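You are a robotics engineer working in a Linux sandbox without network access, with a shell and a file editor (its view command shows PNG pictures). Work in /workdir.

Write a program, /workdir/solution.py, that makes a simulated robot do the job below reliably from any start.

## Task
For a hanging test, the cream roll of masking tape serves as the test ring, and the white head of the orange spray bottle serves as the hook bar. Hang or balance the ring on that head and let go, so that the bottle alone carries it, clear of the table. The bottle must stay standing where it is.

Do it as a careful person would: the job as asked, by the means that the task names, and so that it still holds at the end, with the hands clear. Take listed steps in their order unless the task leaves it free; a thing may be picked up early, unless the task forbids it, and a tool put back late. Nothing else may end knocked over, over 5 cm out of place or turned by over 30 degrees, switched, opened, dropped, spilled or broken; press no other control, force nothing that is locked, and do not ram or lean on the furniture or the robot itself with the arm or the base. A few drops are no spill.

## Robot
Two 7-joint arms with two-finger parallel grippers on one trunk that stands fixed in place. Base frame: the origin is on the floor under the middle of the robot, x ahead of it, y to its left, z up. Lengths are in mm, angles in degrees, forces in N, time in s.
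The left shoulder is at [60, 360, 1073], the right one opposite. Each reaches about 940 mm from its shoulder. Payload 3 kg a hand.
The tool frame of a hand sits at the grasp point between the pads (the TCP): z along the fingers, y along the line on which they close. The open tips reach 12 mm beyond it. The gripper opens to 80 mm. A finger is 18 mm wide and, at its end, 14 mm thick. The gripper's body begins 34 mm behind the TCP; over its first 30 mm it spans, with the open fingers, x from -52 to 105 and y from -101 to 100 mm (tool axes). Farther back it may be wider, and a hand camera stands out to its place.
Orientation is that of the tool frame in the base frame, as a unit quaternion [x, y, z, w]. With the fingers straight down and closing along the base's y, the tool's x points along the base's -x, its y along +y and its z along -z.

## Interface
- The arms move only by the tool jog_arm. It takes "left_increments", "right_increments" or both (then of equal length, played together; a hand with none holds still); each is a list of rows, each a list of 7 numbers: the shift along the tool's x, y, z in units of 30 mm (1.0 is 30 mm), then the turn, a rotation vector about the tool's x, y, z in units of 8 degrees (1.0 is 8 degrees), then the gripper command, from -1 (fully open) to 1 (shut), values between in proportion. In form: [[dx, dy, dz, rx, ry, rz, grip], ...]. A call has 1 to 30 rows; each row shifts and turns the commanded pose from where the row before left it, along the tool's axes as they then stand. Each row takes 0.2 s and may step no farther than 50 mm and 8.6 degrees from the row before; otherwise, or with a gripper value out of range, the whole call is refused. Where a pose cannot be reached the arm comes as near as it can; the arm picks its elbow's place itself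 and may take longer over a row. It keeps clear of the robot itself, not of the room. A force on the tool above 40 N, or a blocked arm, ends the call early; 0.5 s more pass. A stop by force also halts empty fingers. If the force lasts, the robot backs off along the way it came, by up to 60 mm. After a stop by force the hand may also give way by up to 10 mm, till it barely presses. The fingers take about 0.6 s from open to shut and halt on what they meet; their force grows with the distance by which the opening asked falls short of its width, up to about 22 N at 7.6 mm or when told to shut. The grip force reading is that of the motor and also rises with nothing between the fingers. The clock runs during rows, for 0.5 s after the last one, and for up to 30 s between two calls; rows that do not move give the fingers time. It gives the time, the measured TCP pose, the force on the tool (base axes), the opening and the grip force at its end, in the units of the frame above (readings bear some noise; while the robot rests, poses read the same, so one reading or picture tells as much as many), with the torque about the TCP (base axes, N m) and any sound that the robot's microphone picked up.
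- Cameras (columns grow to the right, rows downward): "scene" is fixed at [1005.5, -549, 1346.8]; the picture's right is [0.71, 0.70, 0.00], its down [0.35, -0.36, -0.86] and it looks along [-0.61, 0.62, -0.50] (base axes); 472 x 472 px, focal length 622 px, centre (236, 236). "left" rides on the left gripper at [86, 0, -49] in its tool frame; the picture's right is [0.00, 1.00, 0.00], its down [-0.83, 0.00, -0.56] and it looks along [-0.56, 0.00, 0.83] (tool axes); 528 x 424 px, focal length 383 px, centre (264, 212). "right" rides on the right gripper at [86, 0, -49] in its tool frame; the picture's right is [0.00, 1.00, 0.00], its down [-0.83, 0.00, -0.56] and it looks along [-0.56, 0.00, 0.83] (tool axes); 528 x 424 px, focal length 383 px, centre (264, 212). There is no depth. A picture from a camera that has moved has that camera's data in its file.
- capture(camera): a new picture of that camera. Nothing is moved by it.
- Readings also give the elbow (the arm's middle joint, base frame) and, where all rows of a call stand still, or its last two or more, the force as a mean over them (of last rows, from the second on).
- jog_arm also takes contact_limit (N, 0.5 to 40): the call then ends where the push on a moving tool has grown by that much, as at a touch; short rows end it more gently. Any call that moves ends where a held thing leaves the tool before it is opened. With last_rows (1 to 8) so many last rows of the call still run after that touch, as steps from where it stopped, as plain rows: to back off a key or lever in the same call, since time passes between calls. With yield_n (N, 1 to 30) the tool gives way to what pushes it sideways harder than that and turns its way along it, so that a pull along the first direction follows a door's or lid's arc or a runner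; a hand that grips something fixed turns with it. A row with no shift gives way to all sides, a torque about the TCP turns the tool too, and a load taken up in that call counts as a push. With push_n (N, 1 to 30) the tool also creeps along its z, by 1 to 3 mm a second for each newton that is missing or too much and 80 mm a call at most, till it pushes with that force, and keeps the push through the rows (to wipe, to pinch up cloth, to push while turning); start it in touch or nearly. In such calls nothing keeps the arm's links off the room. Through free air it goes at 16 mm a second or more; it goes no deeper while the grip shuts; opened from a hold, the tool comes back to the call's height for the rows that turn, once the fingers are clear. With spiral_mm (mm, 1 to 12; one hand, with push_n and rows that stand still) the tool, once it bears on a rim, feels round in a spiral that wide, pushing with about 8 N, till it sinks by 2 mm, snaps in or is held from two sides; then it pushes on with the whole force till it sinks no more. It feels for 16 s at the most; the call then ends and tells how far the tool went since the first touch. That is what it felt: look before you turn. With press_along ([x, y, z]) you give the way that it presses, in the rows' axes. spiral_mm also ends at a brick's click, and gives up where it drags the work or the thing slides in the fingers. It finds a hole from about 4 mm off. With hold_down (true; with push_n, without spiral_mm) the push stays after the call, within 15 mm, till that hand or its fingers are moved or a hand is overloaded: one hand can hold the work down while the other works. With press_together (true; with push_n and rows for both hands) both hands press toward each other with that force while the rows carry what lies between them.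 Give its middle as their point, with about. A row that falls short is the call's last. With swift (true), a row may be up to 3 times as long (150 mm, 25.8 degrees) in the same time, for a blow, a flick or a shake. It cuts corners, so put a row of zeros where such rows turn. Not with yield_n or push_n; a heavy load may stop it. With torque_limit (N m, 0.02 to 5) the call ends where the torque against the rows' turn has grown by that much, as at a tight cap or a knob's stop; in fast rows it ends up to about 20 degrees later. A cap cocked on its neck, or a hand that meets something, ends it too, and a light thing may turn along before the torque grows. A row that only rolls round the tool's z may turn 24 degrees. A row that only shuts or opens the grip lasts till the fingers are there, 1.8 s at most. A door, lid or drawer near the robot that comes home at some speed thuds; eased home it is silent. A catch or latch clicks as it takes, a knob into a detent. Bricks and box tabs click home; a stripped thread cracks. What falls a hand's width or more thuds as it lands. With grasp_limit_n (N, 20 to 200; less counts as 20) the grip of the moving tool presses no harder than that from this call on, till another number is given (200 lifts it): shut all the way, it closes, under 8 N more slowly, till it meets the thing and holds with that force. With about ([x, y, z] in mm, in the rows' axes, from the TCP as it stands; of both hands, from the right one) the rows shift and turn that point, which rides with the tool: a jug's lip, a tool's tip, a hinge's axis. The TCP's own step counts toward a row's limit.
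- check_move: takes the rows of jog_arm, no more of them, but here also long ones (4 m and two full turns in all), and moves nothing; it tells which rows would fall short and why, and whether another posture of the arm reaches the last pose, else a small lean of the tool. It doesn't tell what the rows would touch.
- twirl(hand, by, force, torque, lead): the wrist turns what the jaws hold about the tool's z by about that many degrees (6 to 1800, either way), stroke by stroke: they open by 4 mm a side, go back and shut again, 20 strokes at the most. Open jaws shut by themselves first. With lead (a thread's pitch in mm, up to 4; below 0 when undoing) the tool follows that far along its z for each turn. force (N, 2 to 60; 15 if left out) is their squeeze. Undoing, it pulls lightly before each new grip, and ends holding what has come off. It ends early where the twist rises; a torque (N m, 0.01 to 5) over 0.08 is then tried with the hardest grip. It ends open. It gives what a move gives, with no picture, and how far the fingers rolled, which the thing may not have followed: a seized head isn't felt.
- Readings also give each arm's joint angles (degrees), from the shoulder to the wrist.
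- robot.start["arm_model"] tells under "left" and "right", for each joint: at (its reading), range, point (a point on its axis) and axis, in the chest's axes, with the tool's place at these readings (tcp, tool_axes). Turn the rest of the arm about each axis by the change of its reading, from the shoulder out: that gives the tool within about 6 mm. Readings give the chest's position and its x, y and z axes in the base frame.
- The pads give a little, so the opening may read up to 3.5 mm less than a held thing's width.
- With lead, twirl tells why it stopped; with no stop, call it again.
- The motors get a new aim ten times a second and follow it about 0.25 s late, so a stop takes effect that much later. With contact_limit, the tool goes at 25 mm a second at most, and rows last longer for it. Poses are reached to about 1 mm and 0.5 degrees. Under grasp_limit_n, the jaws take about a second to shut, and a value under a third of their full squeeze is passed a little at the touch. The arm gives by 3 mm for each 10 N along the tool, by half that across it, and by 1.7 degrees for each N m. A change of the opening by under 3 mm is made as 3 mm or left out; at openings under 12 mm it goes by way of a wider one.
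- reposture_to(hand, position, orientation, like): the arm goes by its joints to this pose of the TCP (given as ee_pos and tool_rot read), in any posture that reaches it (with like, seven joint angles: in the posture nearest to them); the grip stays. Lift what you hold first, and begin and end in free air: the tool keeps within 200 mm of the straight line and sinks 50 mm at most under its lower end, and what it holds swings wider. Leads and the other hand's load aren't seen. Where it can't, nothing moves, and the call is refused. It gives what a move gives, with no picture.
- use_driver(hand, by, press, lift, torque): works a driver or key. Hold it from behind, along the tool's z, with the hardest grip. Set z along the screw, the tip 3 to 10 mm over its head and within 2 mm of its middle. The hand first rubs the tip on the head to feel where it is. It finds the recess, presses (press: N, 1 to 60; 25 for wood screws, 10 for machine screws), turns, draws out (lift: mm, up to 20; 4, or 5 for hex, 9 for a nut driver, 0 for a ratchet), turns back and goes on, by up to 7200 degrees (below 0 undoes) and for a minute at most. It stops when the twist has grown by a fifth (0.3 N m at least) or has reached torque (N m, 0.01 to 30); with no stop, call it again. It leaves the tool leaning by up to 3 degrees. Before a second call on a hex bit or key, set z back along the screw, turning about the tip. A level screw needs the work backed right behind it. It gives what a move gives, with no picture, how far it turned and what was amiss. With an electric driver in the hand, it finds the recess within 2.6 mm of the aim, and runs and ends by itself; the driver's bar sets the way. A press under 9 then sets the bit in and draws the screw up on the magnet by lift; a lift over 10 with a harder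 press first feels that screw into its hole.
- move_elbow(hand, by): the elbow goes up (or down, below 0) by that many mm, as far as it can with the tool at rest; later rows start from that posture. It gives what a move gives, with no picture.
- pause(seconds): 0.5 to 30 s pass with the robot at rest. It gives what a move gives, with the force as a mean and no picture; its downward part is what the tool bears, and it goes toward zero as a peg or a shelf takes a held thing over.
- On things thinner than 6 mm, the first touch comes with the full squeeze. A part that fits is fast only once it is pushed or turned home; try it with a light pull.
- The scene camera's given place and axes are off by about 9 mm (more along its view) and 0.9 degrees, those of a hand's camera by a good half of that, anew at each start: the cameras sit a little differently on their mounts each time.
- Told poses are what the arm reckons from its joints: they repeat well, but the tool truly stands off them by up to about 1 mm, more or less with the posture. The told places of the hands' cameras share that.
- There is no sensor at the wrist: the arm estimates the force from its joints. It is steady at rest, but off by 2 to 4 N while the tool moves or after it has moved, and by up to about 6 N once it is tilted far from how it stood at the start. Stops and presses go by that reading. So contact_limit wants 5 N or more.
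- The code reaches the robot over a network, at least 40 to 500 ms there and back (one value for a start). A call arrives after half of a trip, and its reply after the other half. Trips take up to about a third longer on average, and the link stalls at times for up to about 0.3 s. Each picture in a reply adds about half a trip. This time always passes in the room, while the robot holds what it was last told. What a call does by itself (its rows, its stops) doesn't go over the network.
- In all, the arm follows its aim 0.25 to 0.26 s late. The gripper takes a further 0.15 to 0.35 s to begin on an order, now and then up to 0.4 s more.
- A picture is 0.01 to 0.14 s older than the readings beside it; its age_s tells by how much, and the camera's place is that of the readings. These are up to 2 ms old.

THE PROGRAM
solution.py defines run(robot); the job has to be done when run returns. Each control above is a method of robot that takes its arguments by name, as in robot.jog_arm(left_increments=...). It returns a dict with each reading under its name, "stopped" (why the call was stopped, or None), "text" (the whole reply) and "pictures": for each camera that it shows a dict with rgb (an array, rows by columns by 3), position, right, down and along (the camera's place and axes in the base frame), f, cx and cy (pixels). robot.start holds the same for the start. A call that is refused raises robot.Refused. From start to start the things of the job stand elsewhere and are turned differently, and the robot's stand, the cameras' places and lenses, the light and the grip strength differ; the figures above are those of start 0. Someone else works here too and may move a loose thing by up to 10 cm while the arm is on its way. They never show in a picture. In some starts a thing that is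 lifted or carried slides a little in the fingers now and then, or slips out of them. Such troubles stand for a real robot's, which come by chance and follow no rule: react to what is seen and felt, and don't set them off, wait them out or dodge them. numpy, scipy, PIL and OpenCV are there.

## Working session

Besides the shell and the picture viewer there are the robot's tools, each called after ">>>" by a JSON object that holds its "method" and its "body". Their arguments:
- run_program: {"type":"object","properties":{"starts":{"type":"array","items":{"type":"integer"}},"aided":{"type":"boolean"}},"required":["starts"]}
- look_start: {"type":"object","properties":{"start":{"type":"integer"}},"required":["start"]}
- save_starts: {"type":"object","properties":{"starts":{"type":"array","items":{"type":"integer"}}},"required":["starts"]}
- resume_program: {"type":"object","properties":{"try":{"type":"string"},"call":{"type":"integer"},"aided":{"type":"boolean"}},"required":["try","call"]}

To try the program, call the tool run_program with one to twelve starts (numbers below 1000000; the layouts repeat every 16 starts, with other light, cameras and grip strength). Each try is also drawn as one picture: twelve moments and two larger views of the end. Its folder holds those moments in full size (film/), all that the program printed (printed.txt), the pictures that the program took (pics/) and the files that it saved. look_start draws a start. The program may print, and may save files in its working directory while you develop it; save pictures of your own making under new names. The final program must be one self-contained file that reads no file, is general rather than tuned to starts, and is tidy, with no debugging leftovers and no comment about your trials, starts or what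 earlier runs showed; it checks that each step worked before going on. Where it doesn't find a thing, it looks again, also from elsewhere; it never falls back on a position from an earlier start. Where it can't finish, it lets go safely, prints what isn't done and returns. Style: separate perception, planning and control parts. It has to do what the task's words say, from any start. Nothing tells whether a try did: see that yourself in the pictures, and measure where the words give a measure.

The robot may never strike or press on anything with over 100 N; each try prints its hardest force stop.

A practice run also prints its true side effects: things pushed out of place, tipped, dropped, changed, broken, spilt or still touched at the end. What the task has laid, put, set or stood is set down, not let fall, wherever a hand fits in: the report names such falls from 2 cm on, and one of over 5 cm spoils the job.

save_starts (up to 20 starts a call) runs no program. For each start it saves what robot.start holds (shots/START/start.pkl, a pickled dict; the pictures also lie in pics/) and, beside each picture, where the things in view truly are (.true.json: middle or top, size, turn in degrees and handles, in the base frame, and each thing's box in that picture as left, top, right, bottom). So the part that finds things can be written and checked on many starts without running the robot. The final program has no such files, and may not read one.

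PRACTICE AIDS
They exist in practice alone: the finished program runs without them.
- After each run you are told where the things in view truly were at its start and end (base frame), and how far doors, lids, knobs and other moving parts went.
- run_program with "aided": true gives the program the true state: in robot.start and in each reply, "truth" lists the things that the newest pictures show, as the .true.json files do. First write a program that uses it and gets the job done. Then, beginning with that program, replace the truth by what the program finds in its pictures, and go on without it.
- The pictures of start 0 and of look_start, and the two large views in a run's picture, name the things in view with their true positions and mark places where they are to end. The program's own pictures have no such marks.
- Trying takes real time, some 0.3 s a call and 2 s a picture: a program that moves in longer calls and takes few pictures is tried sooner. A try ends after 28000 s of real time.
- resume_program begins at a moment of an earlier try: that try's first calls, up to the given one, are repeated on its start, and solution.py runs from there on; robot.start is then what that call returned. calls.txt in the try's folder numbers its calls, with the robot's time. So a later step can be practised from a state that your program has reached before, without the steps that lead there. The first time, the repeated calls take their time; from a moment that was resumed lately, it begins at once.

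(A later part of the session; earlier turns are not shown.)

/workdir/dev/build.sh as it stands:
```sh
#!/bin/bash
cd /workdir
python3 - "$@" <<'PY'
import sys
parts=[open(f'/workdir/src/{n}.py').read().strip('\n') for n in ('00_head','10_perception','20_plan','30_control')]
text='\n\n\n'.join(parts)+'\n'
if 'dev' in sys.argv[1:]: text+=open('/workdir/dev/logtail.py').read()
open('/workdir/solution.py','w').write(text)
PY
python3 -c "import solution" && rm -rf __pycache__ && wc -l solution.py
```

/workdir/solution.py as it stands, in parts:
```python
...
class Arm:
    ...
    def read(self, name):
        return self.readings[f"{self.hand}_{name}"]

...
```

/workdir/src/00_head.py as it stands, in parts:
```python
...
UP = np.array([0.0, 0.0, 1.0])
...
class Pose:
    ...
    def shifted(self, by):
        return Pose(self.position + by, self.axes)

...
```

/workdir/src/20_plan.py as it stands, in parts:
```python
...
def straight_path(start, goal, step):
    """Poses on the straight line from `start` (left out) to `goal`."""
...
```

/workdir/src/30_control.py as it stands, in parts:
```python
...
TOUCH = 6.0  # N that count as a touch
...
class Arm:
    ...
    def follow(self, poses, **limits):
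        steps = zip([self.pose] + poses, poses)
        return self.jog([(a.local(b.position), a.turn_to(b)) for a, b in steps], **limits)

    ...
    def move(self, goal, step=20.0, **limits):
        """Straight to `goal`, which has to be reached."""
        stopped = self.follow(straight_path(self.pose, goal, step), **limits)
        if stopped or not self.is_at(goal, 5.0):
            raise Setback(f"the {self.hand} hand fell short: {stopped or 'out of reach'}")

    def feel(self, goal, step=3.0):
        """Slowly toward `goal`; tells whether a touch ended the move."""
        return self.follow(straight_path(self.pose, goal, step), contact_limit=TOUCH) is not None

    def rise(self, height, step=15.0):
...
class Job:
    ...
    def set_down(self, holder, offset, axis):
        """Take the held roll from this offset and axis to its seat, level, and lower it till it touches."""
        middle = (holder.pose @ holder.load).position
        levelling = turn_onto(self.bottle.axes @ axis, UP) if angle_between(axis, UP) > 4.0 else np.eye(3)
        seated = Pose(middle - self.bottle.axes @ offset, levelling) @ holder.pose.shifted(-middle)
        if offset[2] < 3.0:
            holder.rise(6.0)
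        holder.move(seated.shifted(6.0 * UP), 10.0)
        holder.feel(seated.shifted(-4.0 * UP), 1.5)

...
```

```bash
cd /workdir; cat dev/logtail.py; cat dev/showlog.py; cat runs/018_start123/printed.txt; ls runs/013_start45 runs/017_start48
```

```text
# ---- development only: logs what the program sees beside the truth
def _dev():
    import pickle, sys
    np.set_printoptions(precision=1, suppress=True, linewidth=200)
    LOG=[]; T={}
    class Tap:
        def __init__(s,r): s._r=r; s.start=r.start; s.Refused=r.Refused
        def __getattr__(s,n):
            f=getattr(s._r,n)
            def g(**k):
                rep=f(**k); T.update({t['name']:t for t in rep.get('truth') or []})
                if n=='capture': LOG.append(dict(tag=sys._getframe(2).f_code.co_name,cam=k['camera'],pic=rep['pictures'][k['camera']],truth=dict(T),read={a:b for a,b in J[0].readings.items() if a not in('pictures','arm_model','truth')}))
                return rep
            return g
    J=[]; init=Job.__init__
    def init2(s,r): init(s,r); J.append(s)
    Job.__init__=init2
    def rel():
        if 'small spray bottle' not in T or 'masking tape' not in T: return ''
        b=T['small spray bottle']; yaw=b['yaw']+180; B=Pose(np.array([*b['centre'][:2],750.])-8.5*heading(yaw),turn([0,0,yaw]))
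        return f"true {B.local(T['masking tape']['centre'])-[14,0,234]} t{T['masking tape']['tilt']}"
    g0=Job.gauge
    def gauge(s,*a):
        o,ax=g0(s,*a); print(f"  {s.readings['time']:.0f}s gauge {o} tilt {np.degrees(ax[:2])} {rel()}"); return o,ax
    Job.gauge=gauge
    p0=plan_fetch
    def pf(arms,m,b,free,used):
        p=p0(arms,m,b,free,used); print(f"{J[0].readings['time']:.0f}s ring {m} bottle {b.position} {type(p).__name__}",getattr(p,'hand',''),getattr(p,'grasp',''),getattr(p,'hook',''),getattr(p,'shift','')); return p
    globals()['plan_fetch']=pf
    r0=run
    def run2(robot):
        T.update({t['name']:t for t in robot.start.get('truth') or []})
        try: r0(Tap(robot))
        finally: pickle.dump(LOG,open('log.pkl','wb')); print(f"end {J[0].readings['time']:.0f}s",rel())
    globals()['run']=run2
_dev()
exec(open('/workdir/dev/pl.py').read())
r=sys.argv[1]; L=pickle.load(open(f'runs/{r}/log.pkl','rb'))
for i,e in enumerate(L):
    t=e['truth'].get('masking tape',{}); b=e['truth'].get('small spray bottle',{})
    print(i,e['tag'],e['cam'],e['read']['time'],'ring',t.get('centre'),t.get('tilt'),'bottle',b.get('centre'),b.get('yaw'),'L',e['read']['left_ee_pos'],e['read']['left_finger_gap'],'R',e['read']['right_ee_pos'],e['read']['right_finger_gap'])
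if len(sys.argv)>2:
    sheet([label(cv2.resize(np.clip(L[int(i)]['pic']['rgb']*1.4,0,255).astype(np.uint8),(528,424)),f"{i} {L[int(i)]['tag']} {L[int(i)]['cam']}") for i in sys.argv[2:]],3)
Trying again: the roll slipped out of the fingers
Done: the roll rests on the bottle's head.
runs/013_start45:
calls.txt
film
film.png
log.pkl
pics
printed.txt
solution.py

runs/017_start48:
calls.txt
film
film.png
log.pkl
pics
printed.txt
solution.py
```

```bash
cd /workdir; cp solution.py dev/solution_clean_v2.py
python3 - <<'PY'
p='dev/logtail.py'
s=open(p).read()
s=s.replace("""                return rep
""","""                if n=='jog_arm':
                    h='left' if 'left_increments' in k else 'right'; F=np.array(rep[h+'_wrist_force'])
                    fr=sys._getframe(1); names=[]
                    while fr and len(names)<5: names.append(fr.f_code.co_name); fr=fr.f_back
                    if rep['stopped'] or np.linalg.norm(F)>8 or 'push_n' in k:
                        print(f"    {rep['time']:.1f}s {h} {'<'.join(names[1:])} F {F} tool z {Rotation.from_quat(rep[h+'_tool_rot']).as_matrix()[:,2]*100} stop: {rep['stopped']}")
                return rep
""").replace("[14,0,234]","[14.5,0,234]")
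open(p,'w').write(s)
PY
dev/build.sh dev
```

```text
1359 solution.py
```

>>> {"method": "run_program", "body": {"starts": [123,45,113], "aided": true}}

```text
start 123: the program ran to its end; ended at 175 s after 91 calls; force stops 0; side effects: none; picture: runs/019_start123/film.png
truly, at the start (base frame, mm): masking tape middle [850.0, 0.0, 762.0], turned -90.0 degrees; small spray bottle middle [835.0, -192.0, 862.0], turned -90.0 degrees
truly, at the end (base frame, mm): masking tape middle [836.0, -185.0, 984.0], turned -85.0 degrees; small spray bottle middle [835.0, -191.0, 862.0], turned -90.0 degrees; small spray bottle trigger middle [835.0, -161.0, 930.0], turned to -0.0 degrees (shut 0.0, open 20.0)
truly, parts that move: small spray bottle trigger turns from 0 (shut) to 20 (open) degrees: -0 at the start, -0 to -0 on the way, -0 at the end; left notepad cover turns from 0 (shut) to 182 (open) degrees: -0 at the start, -0 to -0 on the way, -0 at the end; right notepad cover turns from 0 (shut) to 182 (open) degrees: -0 at the start, -0 to -0 on the way, -0 at the end
2.6 763.2] bottle [ 843.3 -191.1  750.7] Carry right Grasp(flipped=False, lean=0)  
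    94.1s right follow<feel<pick<carry_to_seat F [-2.4  2.1 -0.4] tool z [  -0.     0.4 -100. ] stop: stopped in row 18 (right hand): the force on the tool changed by as much as was asked; the commanded pose now lies on the row's line, as far along as the tool got
    100.1s right follow<travel<carry_to_seat<fetch F [-3.   3.2 -2.2] tool z [   0.3   -1.4 -100. ] stop: stopped in row 6 (right hand): the held thing left the tool; the commanded pose is now the measured one
Trying again: the roll slipped out of the fingers
102s ring [782.1  -5.9 763.1] bottle [ 843.2 -190.6  750.6] Carry right Grasp(flipped=True, lean=0)  
    132.9s right follow<feel<pick<carry_to_seat F [-3.3  1.1  1.4] tool z [   0.    0. -100.] stop: stopped in row 18 (right hand): the force on the tool changed by as much as was asked; the commanded pose now lies on the row's line, as far along as the tool got
  145s gauge [14.9 -9.3 18.8] tilt [ 3.2 -0.1] true [ 8. -8. 15.] t3
    148.5s right follow<feel<set_down<balance F [-1.3  2.  -0.9] tool z [   0.9    0.9 -100. ] stop: stopped in row 6 (right hand): the force on the tool changed by as much as was asked; the commanded pose now lies on the row's line, as far along as the tool got
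  148s gauge [-8.1  0.7  0. ] tilt [1.8 1. ] true [-5.  0.  2.] t1
    152.9s right follow<feel<set_down<balance F [-2.7  1.9  0.2] tool z [   1.5    1.4 -100. ] stop: stopped in row 7 (right hand): the force on the tool changed by as much as was asked; the commanded pose now lies on the row's line, as far along as the tool got
  153s gauge [ 3.  -0.6  0. ] tilt [1.4 1.3] true [ 3. -1.  1.] t2
    157.3s right follow<feel<set_down<balance F [-2.6  2.5  1.1] tool z [  2.4   2.4 -99.9] stop: stopped in row 8 (right hand): the force on the tool changed by as much as was asked; the commanded pose now lies on the row's line, as far along as the tool got
  157s gauge [ 0.6 -1.1  0. ] tilt [0.8 1.8] true [ 0. -1.  1.] t2
    161.4s right follow<feel<set_down<balance F [-3.7  2.4  1.3] tool z [  2.5   2.9 -99.9] stop: stopped in row 7 (right hand): the force on the tool changed by as much as was asked; the commanded pose now lies on the row's line, as far along as the tool got
  161s gauge [ 0.6 -0.8  0. ] tilt [0.5 1.8] true [ 0. -1.  0.] t2
  163s gauge [ 1.4 -1.3  0. ] tilt [ 0.1 -0.3] true [ 0. -1.  0.] t1
Done: the roll rests on the bottle's head.
end 175s true [ 0. -1.  0.] t1

start 45: the program ran to its end; ended at 142 s after 69 calls; force stops 0; side effects: none; picture: runs/019_start45/film.png
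truly, at the start (base frame, mm): masking tape middle [700.0, 50.0, 762.0], turned -90.0 degrees; small spray bottle middle [685.0, -142.0, 862.0], turned -90.0 degrees; small spray bottle trigger middle [685.0, -111.0, 930.0], turned to -0.0 degrees (shut 0.0, open 20.0)
truly, at the end (base frame, mm): masking tape middle [686.0, -138.0, 983.0], turned -47.0 degrees; small spray bottle middle [685.0, -141.0, 862.0], turned -90.0 degrees; small spray bottle trigger middle [685.0, -111.0, 930.0], turned to -0.0 degrees (shut 0.0, open 20.0)
truly, parts that move: small spray bottle trigger turns from 0 (shut) to 20 (open) degrees: -0 at the start, -0 to -0 on the way, -0 at the end; left notepad cover turns from 0 (shut) to 182 (open) degrees: -0 at the start, -0 to -0 on the way, -0 at the end
0s ring [695.5  51.2 769. ] bottle [ 678.2 -158.5  756.5] Carry right Grasp(flipped=False, lean=0)  
    32.4s right follow<feel<pick<carry_to_seat F [ 0.   1.9 -1.1] tool z [  -0.2   -0.1 -100. ] stop: stopped in row 20 (right hand): the force on the tool changed by as much as was asked; the commanded pose now lies on the row's line, as far along as the tool got
    37.1s right follow<rise<pick<carry_to_seat F [ 1.4  1.5 -1.6] tool z [  -0.2   -0.1 -100. ] stop: stopped in row 3 (right hand): the held thing left the tool; the commanded pose is now the measured one
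Trying again: the roll slipped out of the fingers
41s ring [697.4  37.7 763.1] bottle [ 681.7 -144.3  750.6] Carry left Grasp(flipped=True, lean=0)  
    66.6s left follow<feel<pick<carry_to_seat F [ 1.4 -0.1  1.4] tool z [   0.    -0.3 -100. ] stop: stopped in row 19 (left hand): the force on the tool changed by as much as was asked; the commanded pose now lies on the row's line, as far along as the tool got
    73.5s left follow<travel<carry_to_seat<fetch F [ 0.4 -0.5 -0.5] tool z [   0.3    1.3 -100. ] stop: stopped in row 8 (left hand): the held thing left the tool; the commanded pose is now the measured one
Trying again: the roll slipped out of the fingers
75s ring [707.2  54.1 763. ] bottle [ 683.9 -162.8  750.5] Carry right Grasp(flipped=False, lean=0)  
    102.8s right follow<feel<pick<carry_to_seat F [-0.8  1.2 -0.7] tool z [   0.3   -0.1 -100. ] stop: stopped in row 19 (right hand): the force on the tool changed by as much as was asked; the commanded pose now lies on the row's line, as far along as the tool got
  117s gauge [ 6.1  4.8 25. ] tilt [0.  0.2] true [ 7.  5. 27.] t1
  121s gauge [2.5 0.9 0. ] tilt [0.1 0.5] true [0. 1. 0.] t1
    125.8s right follow<feel<set_down<balance F [0.2 0.6 1.7] tool z [   1.8    1.  -100. ] stop: stopped in row 7 (right hand): the force on the tool changed by as much as was asked; the commanded pose now lies on the row's line, as far along as the tool got
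  126s gauge [ 0.7 -0.4  0. ] tilt [-0.3  1.2] true [-2. -1.  0.] t1
  128s gauge [ 0.  -0.4  0. ] tilt [-0.9  0. ] true [-3. -1. -1.] t2
Done: the roll rests on the bottle's head.
end 142s true [-3. -1. -1.] t2

start 113: the program ran to its end; ended at 134 s after 67 calls; force stops 0; side effects: none; picture: runs/019_start113/film.png
truly, at the start (base frame, mm): masking tape middle [900.0, 50.0, 762.0], turned -90.0 degrees; small spray bottle middle [885.0, -142.0, 862.0], turned -90.0 degrees; small spray bottle trigger middle [885.0, -111.0, 930.0], turned to -0.0 degrees (shut 0.0, open 20.0)
truly, at the end (base frame, mm): masking tape middle [884.0, -143.0, 982.0], turned -40.0 degrees; small spray bottle middle [885.0, -141.0, 862.0], turned -90.0 degrees; small spray bottle trigger middle [885.0, -111.0, 930.0], turned to -0.0 degrees (shut 0.0, open 20.0)
truly, parts that move: small spray bottle trigger turns from 0 (shut) to 20 (open) degrees: -0 at the start, -0 to -0 on the way, -0 at the end; left notepad cover turns from 0 (shut) to 182 (open) degrees: -0 at the start, -0 to -0 on the way, -0 at the end; right notepad cover turns from 0 (shut) to 182 (open) degrees: -0 at the start, -0 to -0 on the way, -0 at the end
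0s ring [897.   52.9 766.7] bottle [ 880.2 -147.2  754.2] Pull left  Hook(inset=19.0, facing=260, lean=35) [-123.9  -15.5   -0. ]
    26.8s left follow<feel<pull_nearer<fetch F [ 1.  -1.   0.2] tool z [ 56.6  -9.7 -81.9] stop: stopped in row 21 (left hand): the force on the tool changed by as much as was asked; the commanded pose now lies on the row's line, as far along as the tool got
37s ring [852.8 127.1 766.7] bottle [ 880.2 -147.2  754.2] Pull left  Hook(inset=8.0, facing=80, lean=-15) [ -94.3 -101.1   -0. ]
    56.6s left follow<feel<pull_nearer<fetch F [ 1.2 -0.1  0.5] tool z [ 26.1  -4.5 -96.4] stop: stopped in row 22 (left hand): the force on the tool changed by as much as was asked; the commanded pose now lies on the row's line, as far along as the tool got
67s ring [751.2  47.2 766.7] bottle [ 880.2 -147.2  754.2] Carry right Grasp(flipped=False, lean=-20)  
    87.8s right follow<feel<pick<carry_to_seat F [ 0.5 -0.3  0.5] tool z [ 30.   17.2 -93.8] stop: stopped in row 19 (right hand): the force on the tool changed by as much as was asked; the commanded pose now lies on the row's line, as far along as the tool got
  103s gauge [ 3.9 -7.8 25. ] tilt [0.9 0.6] true [ 8. -8. 30.] t1
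  106s gauge [ 4.1 -0.3  0. ] tilt [0.8 0.9] true [4. 0. 1.] t1
  110s gauge [ 0.7 -0.9  0. ] tilt [-0.1  1.6] true [ 0. -1.  0.] t1
  115s gauge [-0.2 -1.2  0. ] tilt [-0.2  1.6] true [-1. -1.  0.] t2
  119s gauge [-0.  -0.1  0. ] tilt [-0.1  2.2] true [-1.  0.  0.] t2
  121s gauge [-5.2  0.9 -0.6] tilt [-3.3  0.1] true [-8.  1. -2.] t4
Done: the roll rests on the bottle's head.
end 134s true [-8.  1. -2.] t4
```

```bash
cd /workdir; cut -c1-250 runs/019_start123/printed.txt | head -14; cut -c1-200 runs/013_start45/printed.txt; ls runs/018_start123/film; python3 - <<'PY'
import cv2,glob,numpy as np
fs=sorted(glob.glob('/workdir/runs/018_start123/film/*'))
print(fs)
ims=[cv2.imread(f) for f in fs[2:4]]+[cv2.imread('/workdir/runs/018_start123/pics/'+n) for n in ('022_scene.png','035_scene.png','025_left.png','032_left.png')]
ims=[cv2.resize(i,(528,472)) for i in ims]
cv2.imwrite('/workdir/dev/a.png',np.vstack([np.hstack(ims[:3]),np.hstack(ims[3:])]))
PY
```

```text
0s ring [840.1   3.1 751.7] bottle [ 834.2 -192.2  739.2] Pull left  Hook(inset=8.0, facing=260, lean=35) [-84.7  -3.7  -0. ]
    22.7s left follow<feel<pull_nearer<fetch F [ 0.5 -2.4  1.1] tool z [ 56.4 -10.2 -82. ] stop: stopped in row 17 (left hand): the force on the tool changed by as much as was asked; the commanded pose now lies on the row's line, as far along as the 
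30s ring [785.1 -13.6 751.7] bottle [ 834.2 -192.2  739.2] Carry right Grasp(flipped=False, lean=0)  
    54.3s right follow<feel<pick<carry_to_seat F [-1.   1.   0.8] tool z [   0.     0.3 -100. ] stop: stopped in row 15 (right hand): the force on the tool changed by as much as was asked; the commanded pose now lies on the row's line, as far along a
    57.9s right follow<rise<pick<carry_to_seat F [-0.6  1.1  0.6] tool z [   0.     0.3 -100. ] stop: stopped in row 3 (right hand): the held thing left the tool; the commanded pose is now the measured one
Trying again: the roll slipped out of the fingers
61s ring [773.4 -12.6 763.2] bottle [ 843.3 -191.1  750.7] Carry right Grasp(flipped=False, lean=0)  
    94.1s right follow<feel<pick<carry_to_seat F [-2.4  2.1 -0.4] tool z [  -0.     0.4 -100. ] stop: stopped in row 18 (right hand): the force on the tool changed by as much as was asked; the commanded pose now lies on the row's line, as far along a
    100.1s right follow<travel<carry_to_seat<fetch F [-3.   3.2 -2.2] tool z [   0.3   -1.4 -100. ] stop: stopped in row 6 (right hand): the held thing left the tool; the commanded pose is now the measured one
Trying again: the roll slipped out of the fingers
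102s ring [782.1  -5.9 763.1] bottle [ 843.2 -190.6  750.6] Carry right Grasp(flipped=True, lean=0)  
    132.9s right follow<feel<pick<carry_to_seat F [-3.3  1.1  1.4] tool z [   0.    0. -100.] stop: stopped in row 18 (right hand): the force on the tool changed by as much as was asked; the commanded pose now lies on the row's line, as far along as 
  145s gauge [14.9 -9.3 18.8] tilt [ 3.2 -0.1] true [ 8. -8. 15.] t3
    148.5s right follow<feel<set_down<balance F [-1.3  2.  -0.9] tool z [   0.9    0.9 -100. ] stop: stopped in row 6 (right hand): the force on the tool changed by as much as was asked; the commanded pose now lies on the row's line, as far along as 
0s ring [695.7  51.2 769. ] bottle [ 678.2 -158.5  756.5] Carry right Grasp(flipped=False, lean=0)  
Trying again: the fingers missed the roll's wall
42s ring [727.6 104.1 769. ] bottle [ 682.  -144.5  756.5] Carry left Grasp(flipped=True, lean=0)  
  81s gauge [-11.    1.4  25. ] tilt [-1.2 -0.3] true [-13.5   2.   28. ] t0
  85s gauge [-3.3  1.3  0. ] tilt [-1.7  0.4] true [-3.5  1.   0. ] t0
  90s gauge [ 0.5 -0.2  0. ] tilt [-1.5  0.7] true [0.5 0.  0. ] t1
  92s gauge [-0.5 -0.2  0. ] tilt [-2.1  0.1] true [-0.5  0.   0. ] t1
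Done: the roll rests on the bottle's head.
end 108s true [-0.5  0.   0. ] t1
00_0s.png
01_15s.png
02_28s.png
03_41s.png
04_55s.png
05_75s.png
06_86s.png
07_103s.png
08_116s.png
09_142s.png
10_160s.png
11_183s.png
['/workdir/runs/018_start123/film/00_0s.png', '/workdir/runs/018_start123/film/01_15s.png', '/workdir/runs/018_start123/film/02_28s.png', '/workdir/runs/018_start123/film/03_41s.png', '/workdir/runs/018_start123/film/04_55s.png', '/workdir/runs/018_start123/film/05_75s.png', '/workdir/runs/018_start123/film/06_86s.png', '/workdir/runs/018_start123/film/07_103s.png', '/workdir/runs/018_start123/film/08_116s.png', '/workdir/runs/018_start123/film/09_142s.png', '/workdir/runs/018_start123/film/10_160s.png', '/workdir/runs/018_start123/film/11_183s.png']
```

View /workdir/dev/a.png

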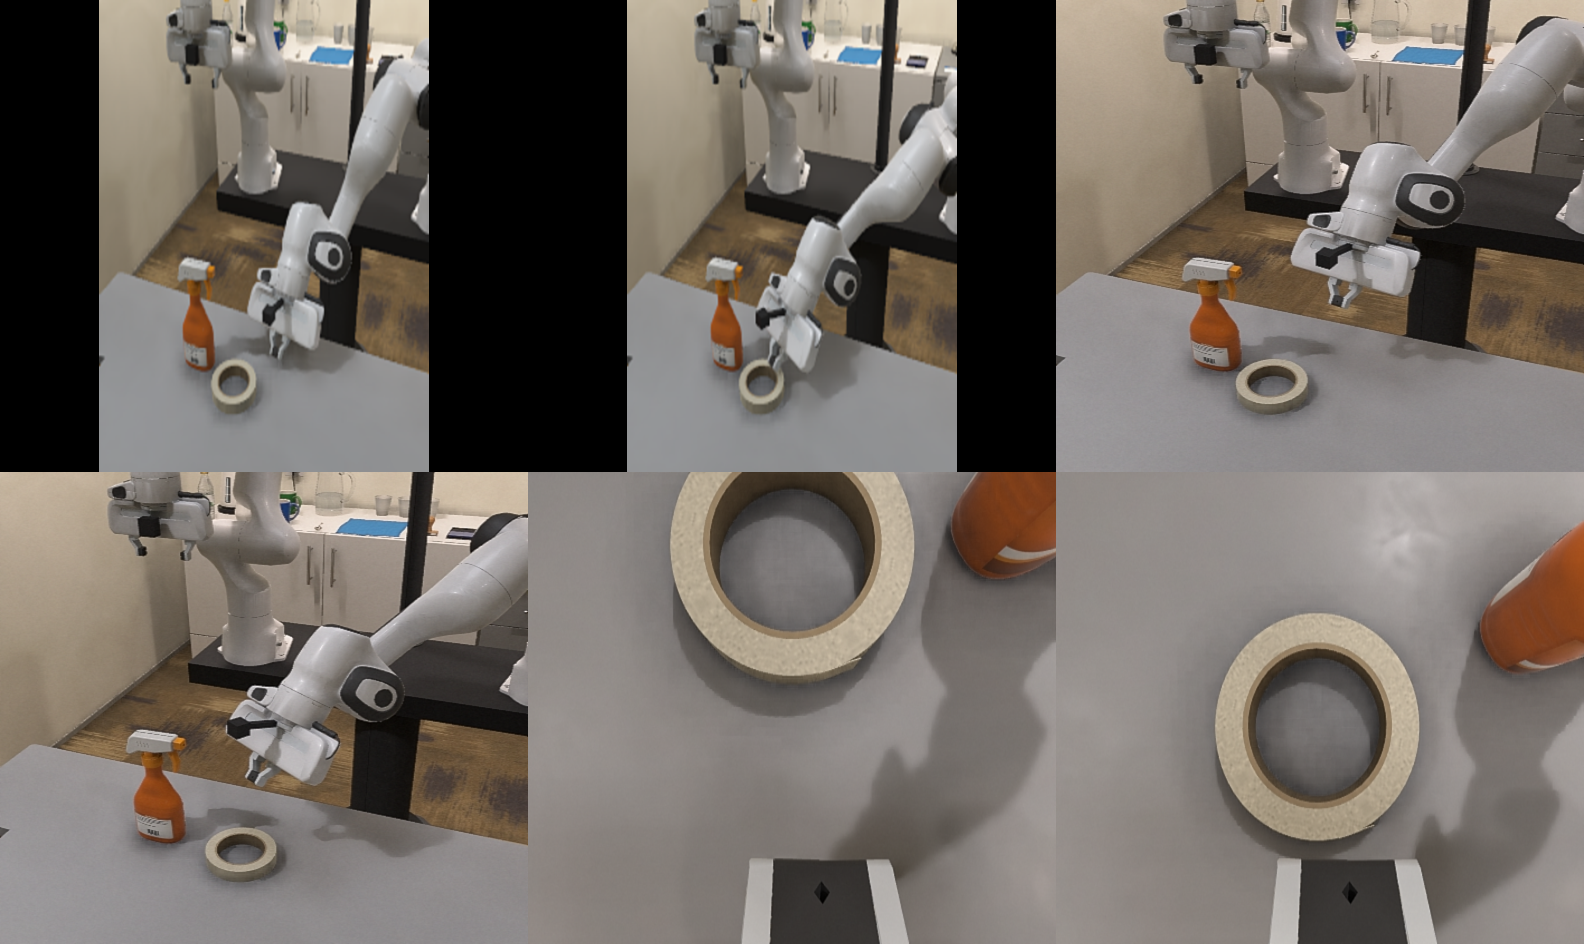

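```bash
cd /workdir; cat > solution.py <<'PY'
def run(robot):
    print(robot.start.get("stopped"))
    print(robot.start.get("text"))
PY
```

```text
(no output)
```

>>> {"method": "resume_program", "body": {"try": "018_start123", "call": 23, "aided": true}}

```text
start 123: the program ran to its end; ended at 41 s after 0 calls; force stops 1, the hardest at 40 N; side effects: masking tape is still touched; picture: runs/020_start123/film.png
truly, at the start (base frame, mm): masking tape middle [850.0, 0.0, 762.0], turned -90.0 degrees; small spray bottle middle [835.0, -192.0, 862.0], turned -90.0 degrees
truly, at the end (base frame, mm): masking tape middle [873.0, -83.0, 762.0], turned -88.0 degrees; small spray bottle middle [835.0, -192.0, 862.0], turned -90.0 degrees; small spray bottle trigger middle [835.0, -161.0, 930.0], turned to -0.0 degrees (shut 0.0, open 20.0); yellow notepad middle [1265.0, -80.0, 752.0], turned 37.0 degrees; right notepad cover middle [1266.0, -80.0, 755.0], turned to -0.0 degrees (shut 0.0, open 182.0)
truly, parts that move: small spray bottle trigger turns from 0 (shut) to 20 (open) degrees: -0 at the start, -0 to -0 on the way, -0 at the end; left notepad cover turns from 0 (shut) to 182 (open) degrees: -0 at the start, -0 to -0 on the way, -0 at the end; right notepad cover turns from 0 (shut) to 182 (open) degrees: -0 at the start, -0 to -0 on the way, -0 at the end
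stopped in row 12 (left hand): the force on the tool changed by as much as was asked; the commanded pose now lies on the row's line, as far along as the tool got
time: 40.5
left_ee_pos: [830.2, -65.3, 790.9]
left_tool_rot: [0.91, -0.244, 0.324, 0.084]
left_wrist_force: [0.4, -3.8, 0.2]
left_wrist_torque: [0.34, 0.06, 0.05]
left_finger_gap: 0.0
left_grasp_force: 0.1
left_joint angles: [15.1, 80.9, 25.4, 47.2, -45.4, 18.6, -160.3]
left_elbow: [363.0, 242.1, 1049.0]
right_ee_pos: [460.1, -359.8, 1163.4]
right_tool_rot: [0.001, 1.0, 0.0, 0.0]
right_wrist_force: [-1.6, 0.9, 1.1]
right_wrist_torque: [0.0, -0.1, 0.04]
right_finger_gap: 79.9
right_grasp_force: 0.0
right_joint angles: [1.1, -28.9, -0.9, 133.8, -0.4, 75.0, 0.5]
right_elbow: [-19.9, -362.9, 1390.0]
left joints allow a turn about the tool's z of: [50.0, -320.0]
chest position: [-0.1, 0.1, 1073.1]
chest axes: [[1.0, 0.0, 0.0], [0.0, 1.0, 0.0], [0.0, 0.0, 1.0]]
stops so far: 1, the hardest at 40 N
stopped in row 12 (left hand): the force on the tool changed by as much as was asked; the commanded pose now lies on the row's line, as far along as the tool got
```

>>> {"method": "resume_program", "body": {"try": "018_start123", "call": 12, "aided": true}}

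```text
start 123: the program ran to its end; ended at 22 s after 0 calls; force stops 1, the hardest at 40 N; side effects: none; picture: runs/021_start123/film.png
truly, at the start (base frame, mm): masking tape middle [850.0, 0.0, 762.0], turned -90.0 degrees; small spray bottle middle [835.0, -192.0, 862.0], turned -90.0 degrees
truly, at the end (base frame, mm): masking tape middle [873.0, -82.0, 762.0], turned -88.0 degrees; small spray bottle middle [835.0, -192.0, 862.0], turned -90.0 degrees; small spray bottle trigger middle [835.0, -161.0, 930.0], turned to -0.0 degrees (shut 0.0, open 20.0); yellow notepad middle [1220.0, 176.0, 752.0], turned -49.0 degrees; left notepad cover middle [1221.0, 175.0, 755.0], turned to -0.0 degrees (shut 0.0, open 182.0); yellow notepad middle [1265.0, -80.0, 752.0], turned 37.0 degrees; right notepad cover middle [1266.0, -80.0, 755.0], turned to -0.0 degrees (shut 0.0, open 182.0)
truly, parts that move: small spray bottle trigger turns from 0 (shut) to 20 (open) degrees: -0 at the start, -0 to -0 on the way, -0 at the end; left notepad cover turns from 0 (shut) to 182 (open) degrees: -0 at the start, -0 to -0 on the way, -0 at the end; right notepad cover turns from 0 (shut) to 182 (open) degrees: -0 at the start, -0 to -0 on the way, -0 at the end
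stopped in row 16 (left hand): the force on the tool passed its limit at 40 N (the readings are from after the stop); the commanded pose is now the measured one
time: 21.9
left_ee_pos: [844.8, -2.3, 765.8]
left_tool_rot: [0.95, -0.084, 0.3, 0.026]
left_wrist_force: [-2.0, -3.7, 2.5]
left_wrist_torque: [0.21, -0.02, 0.01]
left_finger_gap: 1.3
left_grasp_force: 0.1
left_joint angles: [17.3, 78.1, 13.5, 49.2, -45.9, 23.4, -136.1]
left_elbow: [365.0, 245.1, 1059.0]
right_ee_pos: [460.1, -359.7, 1163.4]
right_tool_rot: [0.001, 1.0, 0.0, 0.0]
right_wrist_force: [-1.0, 1.3, 1.3]
right_wrist_torque: [-0.03, -0.12, 0.02]
right_finger_gap: 79.9
right_grasp_force: 0.0
right_joint angles: [1.1, -28.9, -0.9, 133.8, -0.4, 75.0, 0.5]
right_elbow: [-19.9, -362.9, 1390.0]
left joints allow a turn about the tool's z of: [70.0, -290.0]
chest position: [-0.1, 0.2, 1073.1]
chest axes: [[1.0, 0.0, 0.0], [0.0, 1.0, -0.0001], [0.0, 0.0001, 1.0]]
stops so far: 1, the hardest at 40 N
stopped in row 16 (left hand): the force on the tool passed its limit at 40 N (the readings are from after the stop); the commanded pose is now the measured one
```

```bash
cd /workdir
python3 - <<'PY'
def sub(path, old, new):
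    s=open(path).read()
    assert s.count(old)==1, (path, old, s.count(old))
    open(path,'w').write(s.replace(old,new))
C='src/30_control.py'
sub(C,'''    def feel(self, goal, step=3.0):
        """Slowly toward `goal`; tells whether a touch ended the move."""
        return self.follow(straight_path(self.pose, goal, step), contact_limit=TOUCH) is not None
''','''    def feel(self, goal):
        """Slowly toward `goal`; tells whether a touch ended the move."""
        return self.follow(straight_path(self.pose, goal, 1.5), contact_limit=TOUCH) is not None
''')
sub(C,'holder.feel(seated.shifted(-4.0 * UP), 1.5)','holder.feel(seated.shifted(-4.0 * UP))')
PY
dev/build.sh; tail -4 solution.py
```

```text
1315 solution.py
    except Failure as failure:
        print(f"Not done: the roll is not seen to rest on the bottle's head; {failure}.")
    else:
        print("Done: the roll rests on the bottle's head.")
```

>>> {"method": "run_program", "body": {"starts": [124,125,126,127,128,129,130,131,132,133,134,139], "aided": false}}

```text
start 124: the program ran to its end; ended at 90 s after 51 calls; force stops 0; side effects: none; picture: runs/022_start124/film.png
truly, at the start (base frame, mm): masking tape middle [750.0, 50.0, 762.0], turned -90.0 degrees; small spray bottle middle [735.0, -142.0, 862.0], turned -90.0 degrees; small spray bottle trigger middle [735.0, -111.0, 930.0], turned to -0.0 degrees (shut 0.0, open 20.0)
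truly, at the end (base frame, mm): masking tape middle [735.0, -134.0, 984.0], turned -52.0 degrees; small spray bottle middle [735.0, -142.0, 862.0], turned -90.0 degrees
truly, parts that move: small spray bottle trigger turns from 0 (shut) to 20 (open) degrees: -0 at the start, -0 to -0 on the way, -0 at the end; left notepad cover turns from 0 (shut) to 182 (open) degrees: -0 at the start, -0 to -0 on the way, -0 at the end; right notepad cover turns from 0 (shut) to 182 (open) degrees: -0 at the start, -0 to -0 on the way, -0 at the end
Trying again: the roll is no longer between the fingers
Done: the roll rests on the bottle's head.

start 125: the program ran to its end; ended at 108 s after 53 calls; force stops 0; side effects: none; picture: runs/022_start125/film.png
truly, at the start (base frame, mm): masking tape middle [700.0, 50.0, 762.0], turned -90.0 degrees; small spray bottle middle [685.0, -142.0, 862.0], turned -90.0 degrees; small spray bottle trigger middle [685.0, -111.0, 930.0], turned to -0.0 degrees (shut 0.0, open 20.0)
truly, at the end (base frame, mm): masking tape middle [685.0, -136.0, 984.0], turned -138.0 degrees; small spray bottle middle [685.0, -142.0, 862.0], turned -90.0 degrees
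truly, parts that move: small spray bottle trigger turns from 0 (shut) to 20 (open) degrees: -0 at the start, -0 to -0 on the way, -0 at the end; left notepad cover turns from 0 (shut) to 182 (open) degrees: -0 at the start, -0 to -0 on the way, -0 at the end
Trying again: the roll is no longer between the fingers
Done: the roll rests on the bottle's head.

start 126: the program ran to its end; ended at 161 s after 79 calls; force stops 0; side effects: none; picture: runs/022_start126/film.png
truly, at the start (base frame, mm): masking tape middle [850.0, 50.0, 762.0], turned -90.0 degrees; small spray bottle middle [835.0, -142.0, 862.0], turned -90.0 degrees
truly, at the end (base frame, mm): masking tape middle [835.0, -136.0, 984.0], turned -109.0 degrees; small spray bottle middle [835.0, -142.0, 862.0], turned -90.0 degrees; small spray bottle trigger middle [835.0, -111.0, 930.0], turned to -0.0 degrees (shut 0.0, open 20.0)
truly, parts that move: small spray bottle trigger turns from 0 (shut) to 20 (open) degrees: -0 at the start, -0 to -0 on the way, -0 at the end; left notepad cover turns from 0 (shut) to 182 (open) degrees: -0 at the start, -0 to -0 on the way, -0 at the end
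Trying again: the roll slipped out of the fingers
Done: the roll rests on the bottle's head.

start 127: the program ran to its end; ended at 68 s after 38 calls; force stops 0; side effects: none; picture: runs/022_start127/film.png
truly, at the start (base frame, mm): masking tape middle [700.0, 50.0, 762.0], turned -90.0 degrees; small spray bottle middle [685.0, -142.0, 862.0], turned -90.0 degrees; small spray bottle trigger middle [685.0, -111.0, 930.0], turned to -0.0 degrees (shut 0.0, open 20.0)
truly, at the end (base frame, mm): masking tape middle [685.0, -136.0, 984.0], turned -44.0 degrees; small spray bottle middle [685.0, -141.0, 862.0], turned -90.0 degrees; small spray bottle trigger middle [685.0, -111.0, 930.0], turned to -0.0 degrees (shut 0.0, open 20.0)
truly, parts that move: small spray bottle trigger turns from 0 (shut) to 20 (open) degrees: -0 at the start, -0 to -0 on the way, -0 at the end; left notepad cover turns from 0 (shut) to 182 (open) degrees: -0 at the start, -0 to -0 on the way, -0 at the end
Done: the roll rests on the bottle's head.

start 128: the program ran to its end; ended at 73 s after 34 calls; force stops 0; side effects: none; picture: runs/022_start128/film.png
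truly, at the start (base frame, mm): masking tape middle [700.0, 0.0, 762.0], turned -90.0 degrees; small spray bottle middle [685.0, -192.0, 862.0], turned -90.0 degrees; small spray bottle trigger middle [685.0, -161.0, 930.0], turned to -0.0 degrees (shut 0.0, open 20.0)
truly, at the end (base frame, mm): masking tape middle [685.0, -185.0, 984.0], turned -22.0 degrees; small spray bottle middle [685.0, -192.0, 862.0], turned -90.0 degrees; small spray bottle trigger middle [685.0, -161.0, 930.0], turned to -0.0 degrees (shut 0.0, open 20.0)
truly, parts that move: small spray bottle trigger turns from 0 (shut) to 20 (open) degrees: -0 at the start, -0 to -0 on the way, -0 at the end; left notepad cover turns from 0 (shut) to 182 (open) degrees: -0 at the start, -0 to -0 on the way, -0 at the end
Done: the roll rests on the bottle's head.

start 129: the program ran to its end; ended at 103 s after 52 calls; force stops 0; side effects: none; picture: runs/022_start129/film.png
truly, at the start (base frame, mm): masking tape middle [900.0, 50.0, 762.0], turned -90.0 degrees; small spray bottle middle [885.0, -142.0, 862.0], turned -90.0 degrees; small spray bottle trigger middle [885.0, -111.0, 930.0], turned to -0.0 degrees (shut 0.0, open 20.0)
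truly, at the end (base frame, mm): masking tape middle [885.0, -137.0, 984.0], turned -70.0 degrees; small spray bottle middle [885.0, -142.0, 862.0], turned -90.0 degrees; small spray bottle trigger middle [885.0, -111.0, 930.0], turned to -0.0 degrees (shut 0.0, open 20.0)
truly, parts that move: small spray bottle trigger turns from 0 (shut) to 20 (open) degrees: -0 at the start, -0 to -0 on the way, -0 at the end; left notepad cover turns from 0 (shut) to 182 (open) degrees: -0 at the start, -0 to -0 on the way, -0 at the end
Done: the roll rests on the bottle's head.

start 130: the program ran to its end; ended at 135 s after 69 calls; force stops 0; side effects: none; picture: runs/022_start130/film.png
truly, at the start (base frame, mm): masking tape middle [800.0, 150.0, 762.0], turned -90.0 degrees; small spray bottle middle [785.0, -42.0, 862.0], turned -90.0 degrees; small spray bottle trigger middle [785.0, -11.0, 930.0], turned to -0.0 degrees (shut 0.0, open 20.0)
truly, at the end (base frame, mm): masking tape middle [785.0, -43.0, 982.0], turned -86.0 degrees; small spray bottle middle [785.0, -42.0, 862.0], turned -90.0 degrees; small spray bottle trigger middle [785.0, -11.0, 930.0], turned to -0.0 degrees (shut 0.0, open 20.0)
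truly, parts that move: small spray bottle trigger turns from 0 (shut) to 20 (open) degrees: -0 at the start, -0 to -0 on the way, -0 at the end
Trying again: the roll is no longer between the fingers
Trying again: the roll slipped out of the fingers
Done: the roll rests on the bottle's head.

start 131: the program ran to its end; ended at 97 s after 48 calls; force stops 0; side effects: none; picture: runs/022_start131/film.png
truly, at the start (base frame, mm): masking tape middle [850.0, 100.0, 762.0], turned -90.0 degrees; small spray bottle middle [835.0, -92.0, 862.0], turned -90.0 degrees; small spray bottle trigger middle [835.0, -61.0, 930.0], turned to -0.0 degrees (shut 0.0, open 20.0)
truly, at the end (base frame, mm): masking tape middle [836.0, -85.0, 984.0], turned -91.0 degrees; small spray bottle middle [835.0, -92.0, 862.0], turned -90.0 degrees; small spray bottle trigger middle [835.0, -61.0, 930.0], turned to -0.0 degrees (shut 0.0, open 20.0)
truly, parts that move: small spray bottle trigger turns from 0 (shut) to 20 (open) degrees: -0 at the start, -0 to -0 on the way, -0 at the end; left notepad cover turns from 0 (shut) to 182 (open) degrees: -0 at the start, -0 to -0 on the way, -0 at the end; right notepad cover turns from 0 (shut) to 182 (open) degrees: -0 at the start, -0 to -0 on the way, -0 at the end
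Done: the roll rests on the bottle's head.

start 132: the program ran to its end; ended at 59 s after 35 calls; force stops 0; side effects: none; picture: runs/022_start132/film.png
truly, at the start (base frame, mm): masking tape middle [800.0, 150.0, 762.0], turned -90.0 degrees; small spray bottle middle [785.0, -42.0, 862.0], turned -90.0 degrees
truly, at the end (base frame, mm): masking tape middle [785.0, -36.0, 984.0], turned -138.0 degrees; small spray bottle middle [785.0, -42.0, 862.0], turned -90.0 degrees; small spray bottle trigger middle [785.0, -11.0, 930.0], turned to -0.0 degrees (shut 0.0, open 20.0)
truly, parts that move: small spray bottle trigger turns from 0 (shut) to 20 (open) degrees: -0 at the start, -0 to -0 on the way, -0 at the end
Done: the roll rests on the bottle's head.

start 133: the program ran to its end; ended at 96 s after 51 calls; force stops 0; side effects: none; picture: runs/022_start133/film.png
truly, at the start (base frame, mm): masking tape middle [750.0, 50.0, 762.0], turned -90.0 degrees; small spray bottle middle [735.0, -142.0, 862.0], turned -90.0 degrees; small spray bottle trigger middle [735.0, -111.0, 930.0], turned to -0.0 degrees (shut 0.0, open 20.0)
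truly, at the end (base frame, mm): masking tape middle [735.0, -135.0, 984.0], turned -135.0 degrees; small spray bottle middle [735.0, -142.0, 862.0], turned -90.0 degrees; small spray bottle trigger middle [735.0, -111.0, 930.0], turned to -0.0 degrees (shut 0.0, open 20.0)
truly, parts that move: small spray bottle trigger turns from 0 (shut) to 20 (open) degrees: -0 at the start, -0 to -0 on the way, -0 at the end; left notepad cover turns from 0 (shut) to 182 (open) degrees: -0 at the start, -0 to -0 on the way, -0 at the end; right notepad cover turns from 0 (shut) to 182 (open) degrees: -0 at the start, -0 to -0 on the way, -0 at the end
Trying again: the roll is no longer between the fingers
Done: the roll rests on the bottle's head.

start 134: the program ran to its end; ended at 98 s after 52 calls; force stops 0; side effects: none; picture: runs/022_start134/film.png
truly, at the start (base frame, mm): masking tape middle [750.0, 100.0, 762.0], turned -90.0 degrees; small spray bottle middle [735.0, -92.0, 862.0], turned -90.0 degrees; small spray bottle trigger middle [735.0, -61.0, 930.0], turned to -0.0 degrees (shut 0.0, open 20.0)
truly, at the end (base frame, mm): masking tape middle [735.0, -85.0, 984.0], turned -103.0 degrees; small spray bottle middle [735.0, -91.0, 862.0], turned -90.0 degrees; small spray bottle trigger middle [735.0, -61.0, 930.0], turned to -0.0 degrees (shut 0.0, open 20.0)
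truly, parts that move: small spray bottle trigger turns from 0 (shut) to 20 (open) degrees: -0 at the start, -0 to -0 on the way, -0 at the end
Trying again: the roll slipped out of the fingers
Done: the roll rests on the bottle's head.

start 139: the program ran to its end; ended at 213 s after 86 calls; force stops 0; side effects: none; picture: runs/022_start139/film.png
truly, at the start (base frame, mm): masking tape middle [850.0, 0.0, 762.0], turned -90.0 degrees; small spray bottle middle [835.0, -192.0, 862.0], turned -90.0 degrees; small spray bottle trigger middle [835.0, -161.0, 930.0], turned to -0.0 degrees (shut 0.0, open 20.0)
truly, at the end (base frame, mm): masking tape middle [835.0, -187.0, 984.0], turned -116.0 degrees; small spray bottle middle [835.0, -192.0, 862.0], turned -90.0 degrees; small spray bottle trigger middle [835.0, -161.0, 930.0], turned to -0.0 degrees (shut 0.0, open 20.0)
truly, parts that move: small spray bottle trigger turns from 0 (shut) to 20 (open) degrees: -0 at the start, -0 to -0 on the way, -0 at the end; left notepad cover turns from 0 (shut) to 182 (open) degrees: -0 at the start, -0 to -0 on the way, -0 at the end; right notepad cover turns from 0 (shut) to 182 (open) degrees: -0 at the start, -0 to -0 on the way, -0 at the end
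Trying again: the roll slipped out of the fingers
Trying again: the roll slipped out of the fingers
Done: the roll rests on the bottle's head.
```

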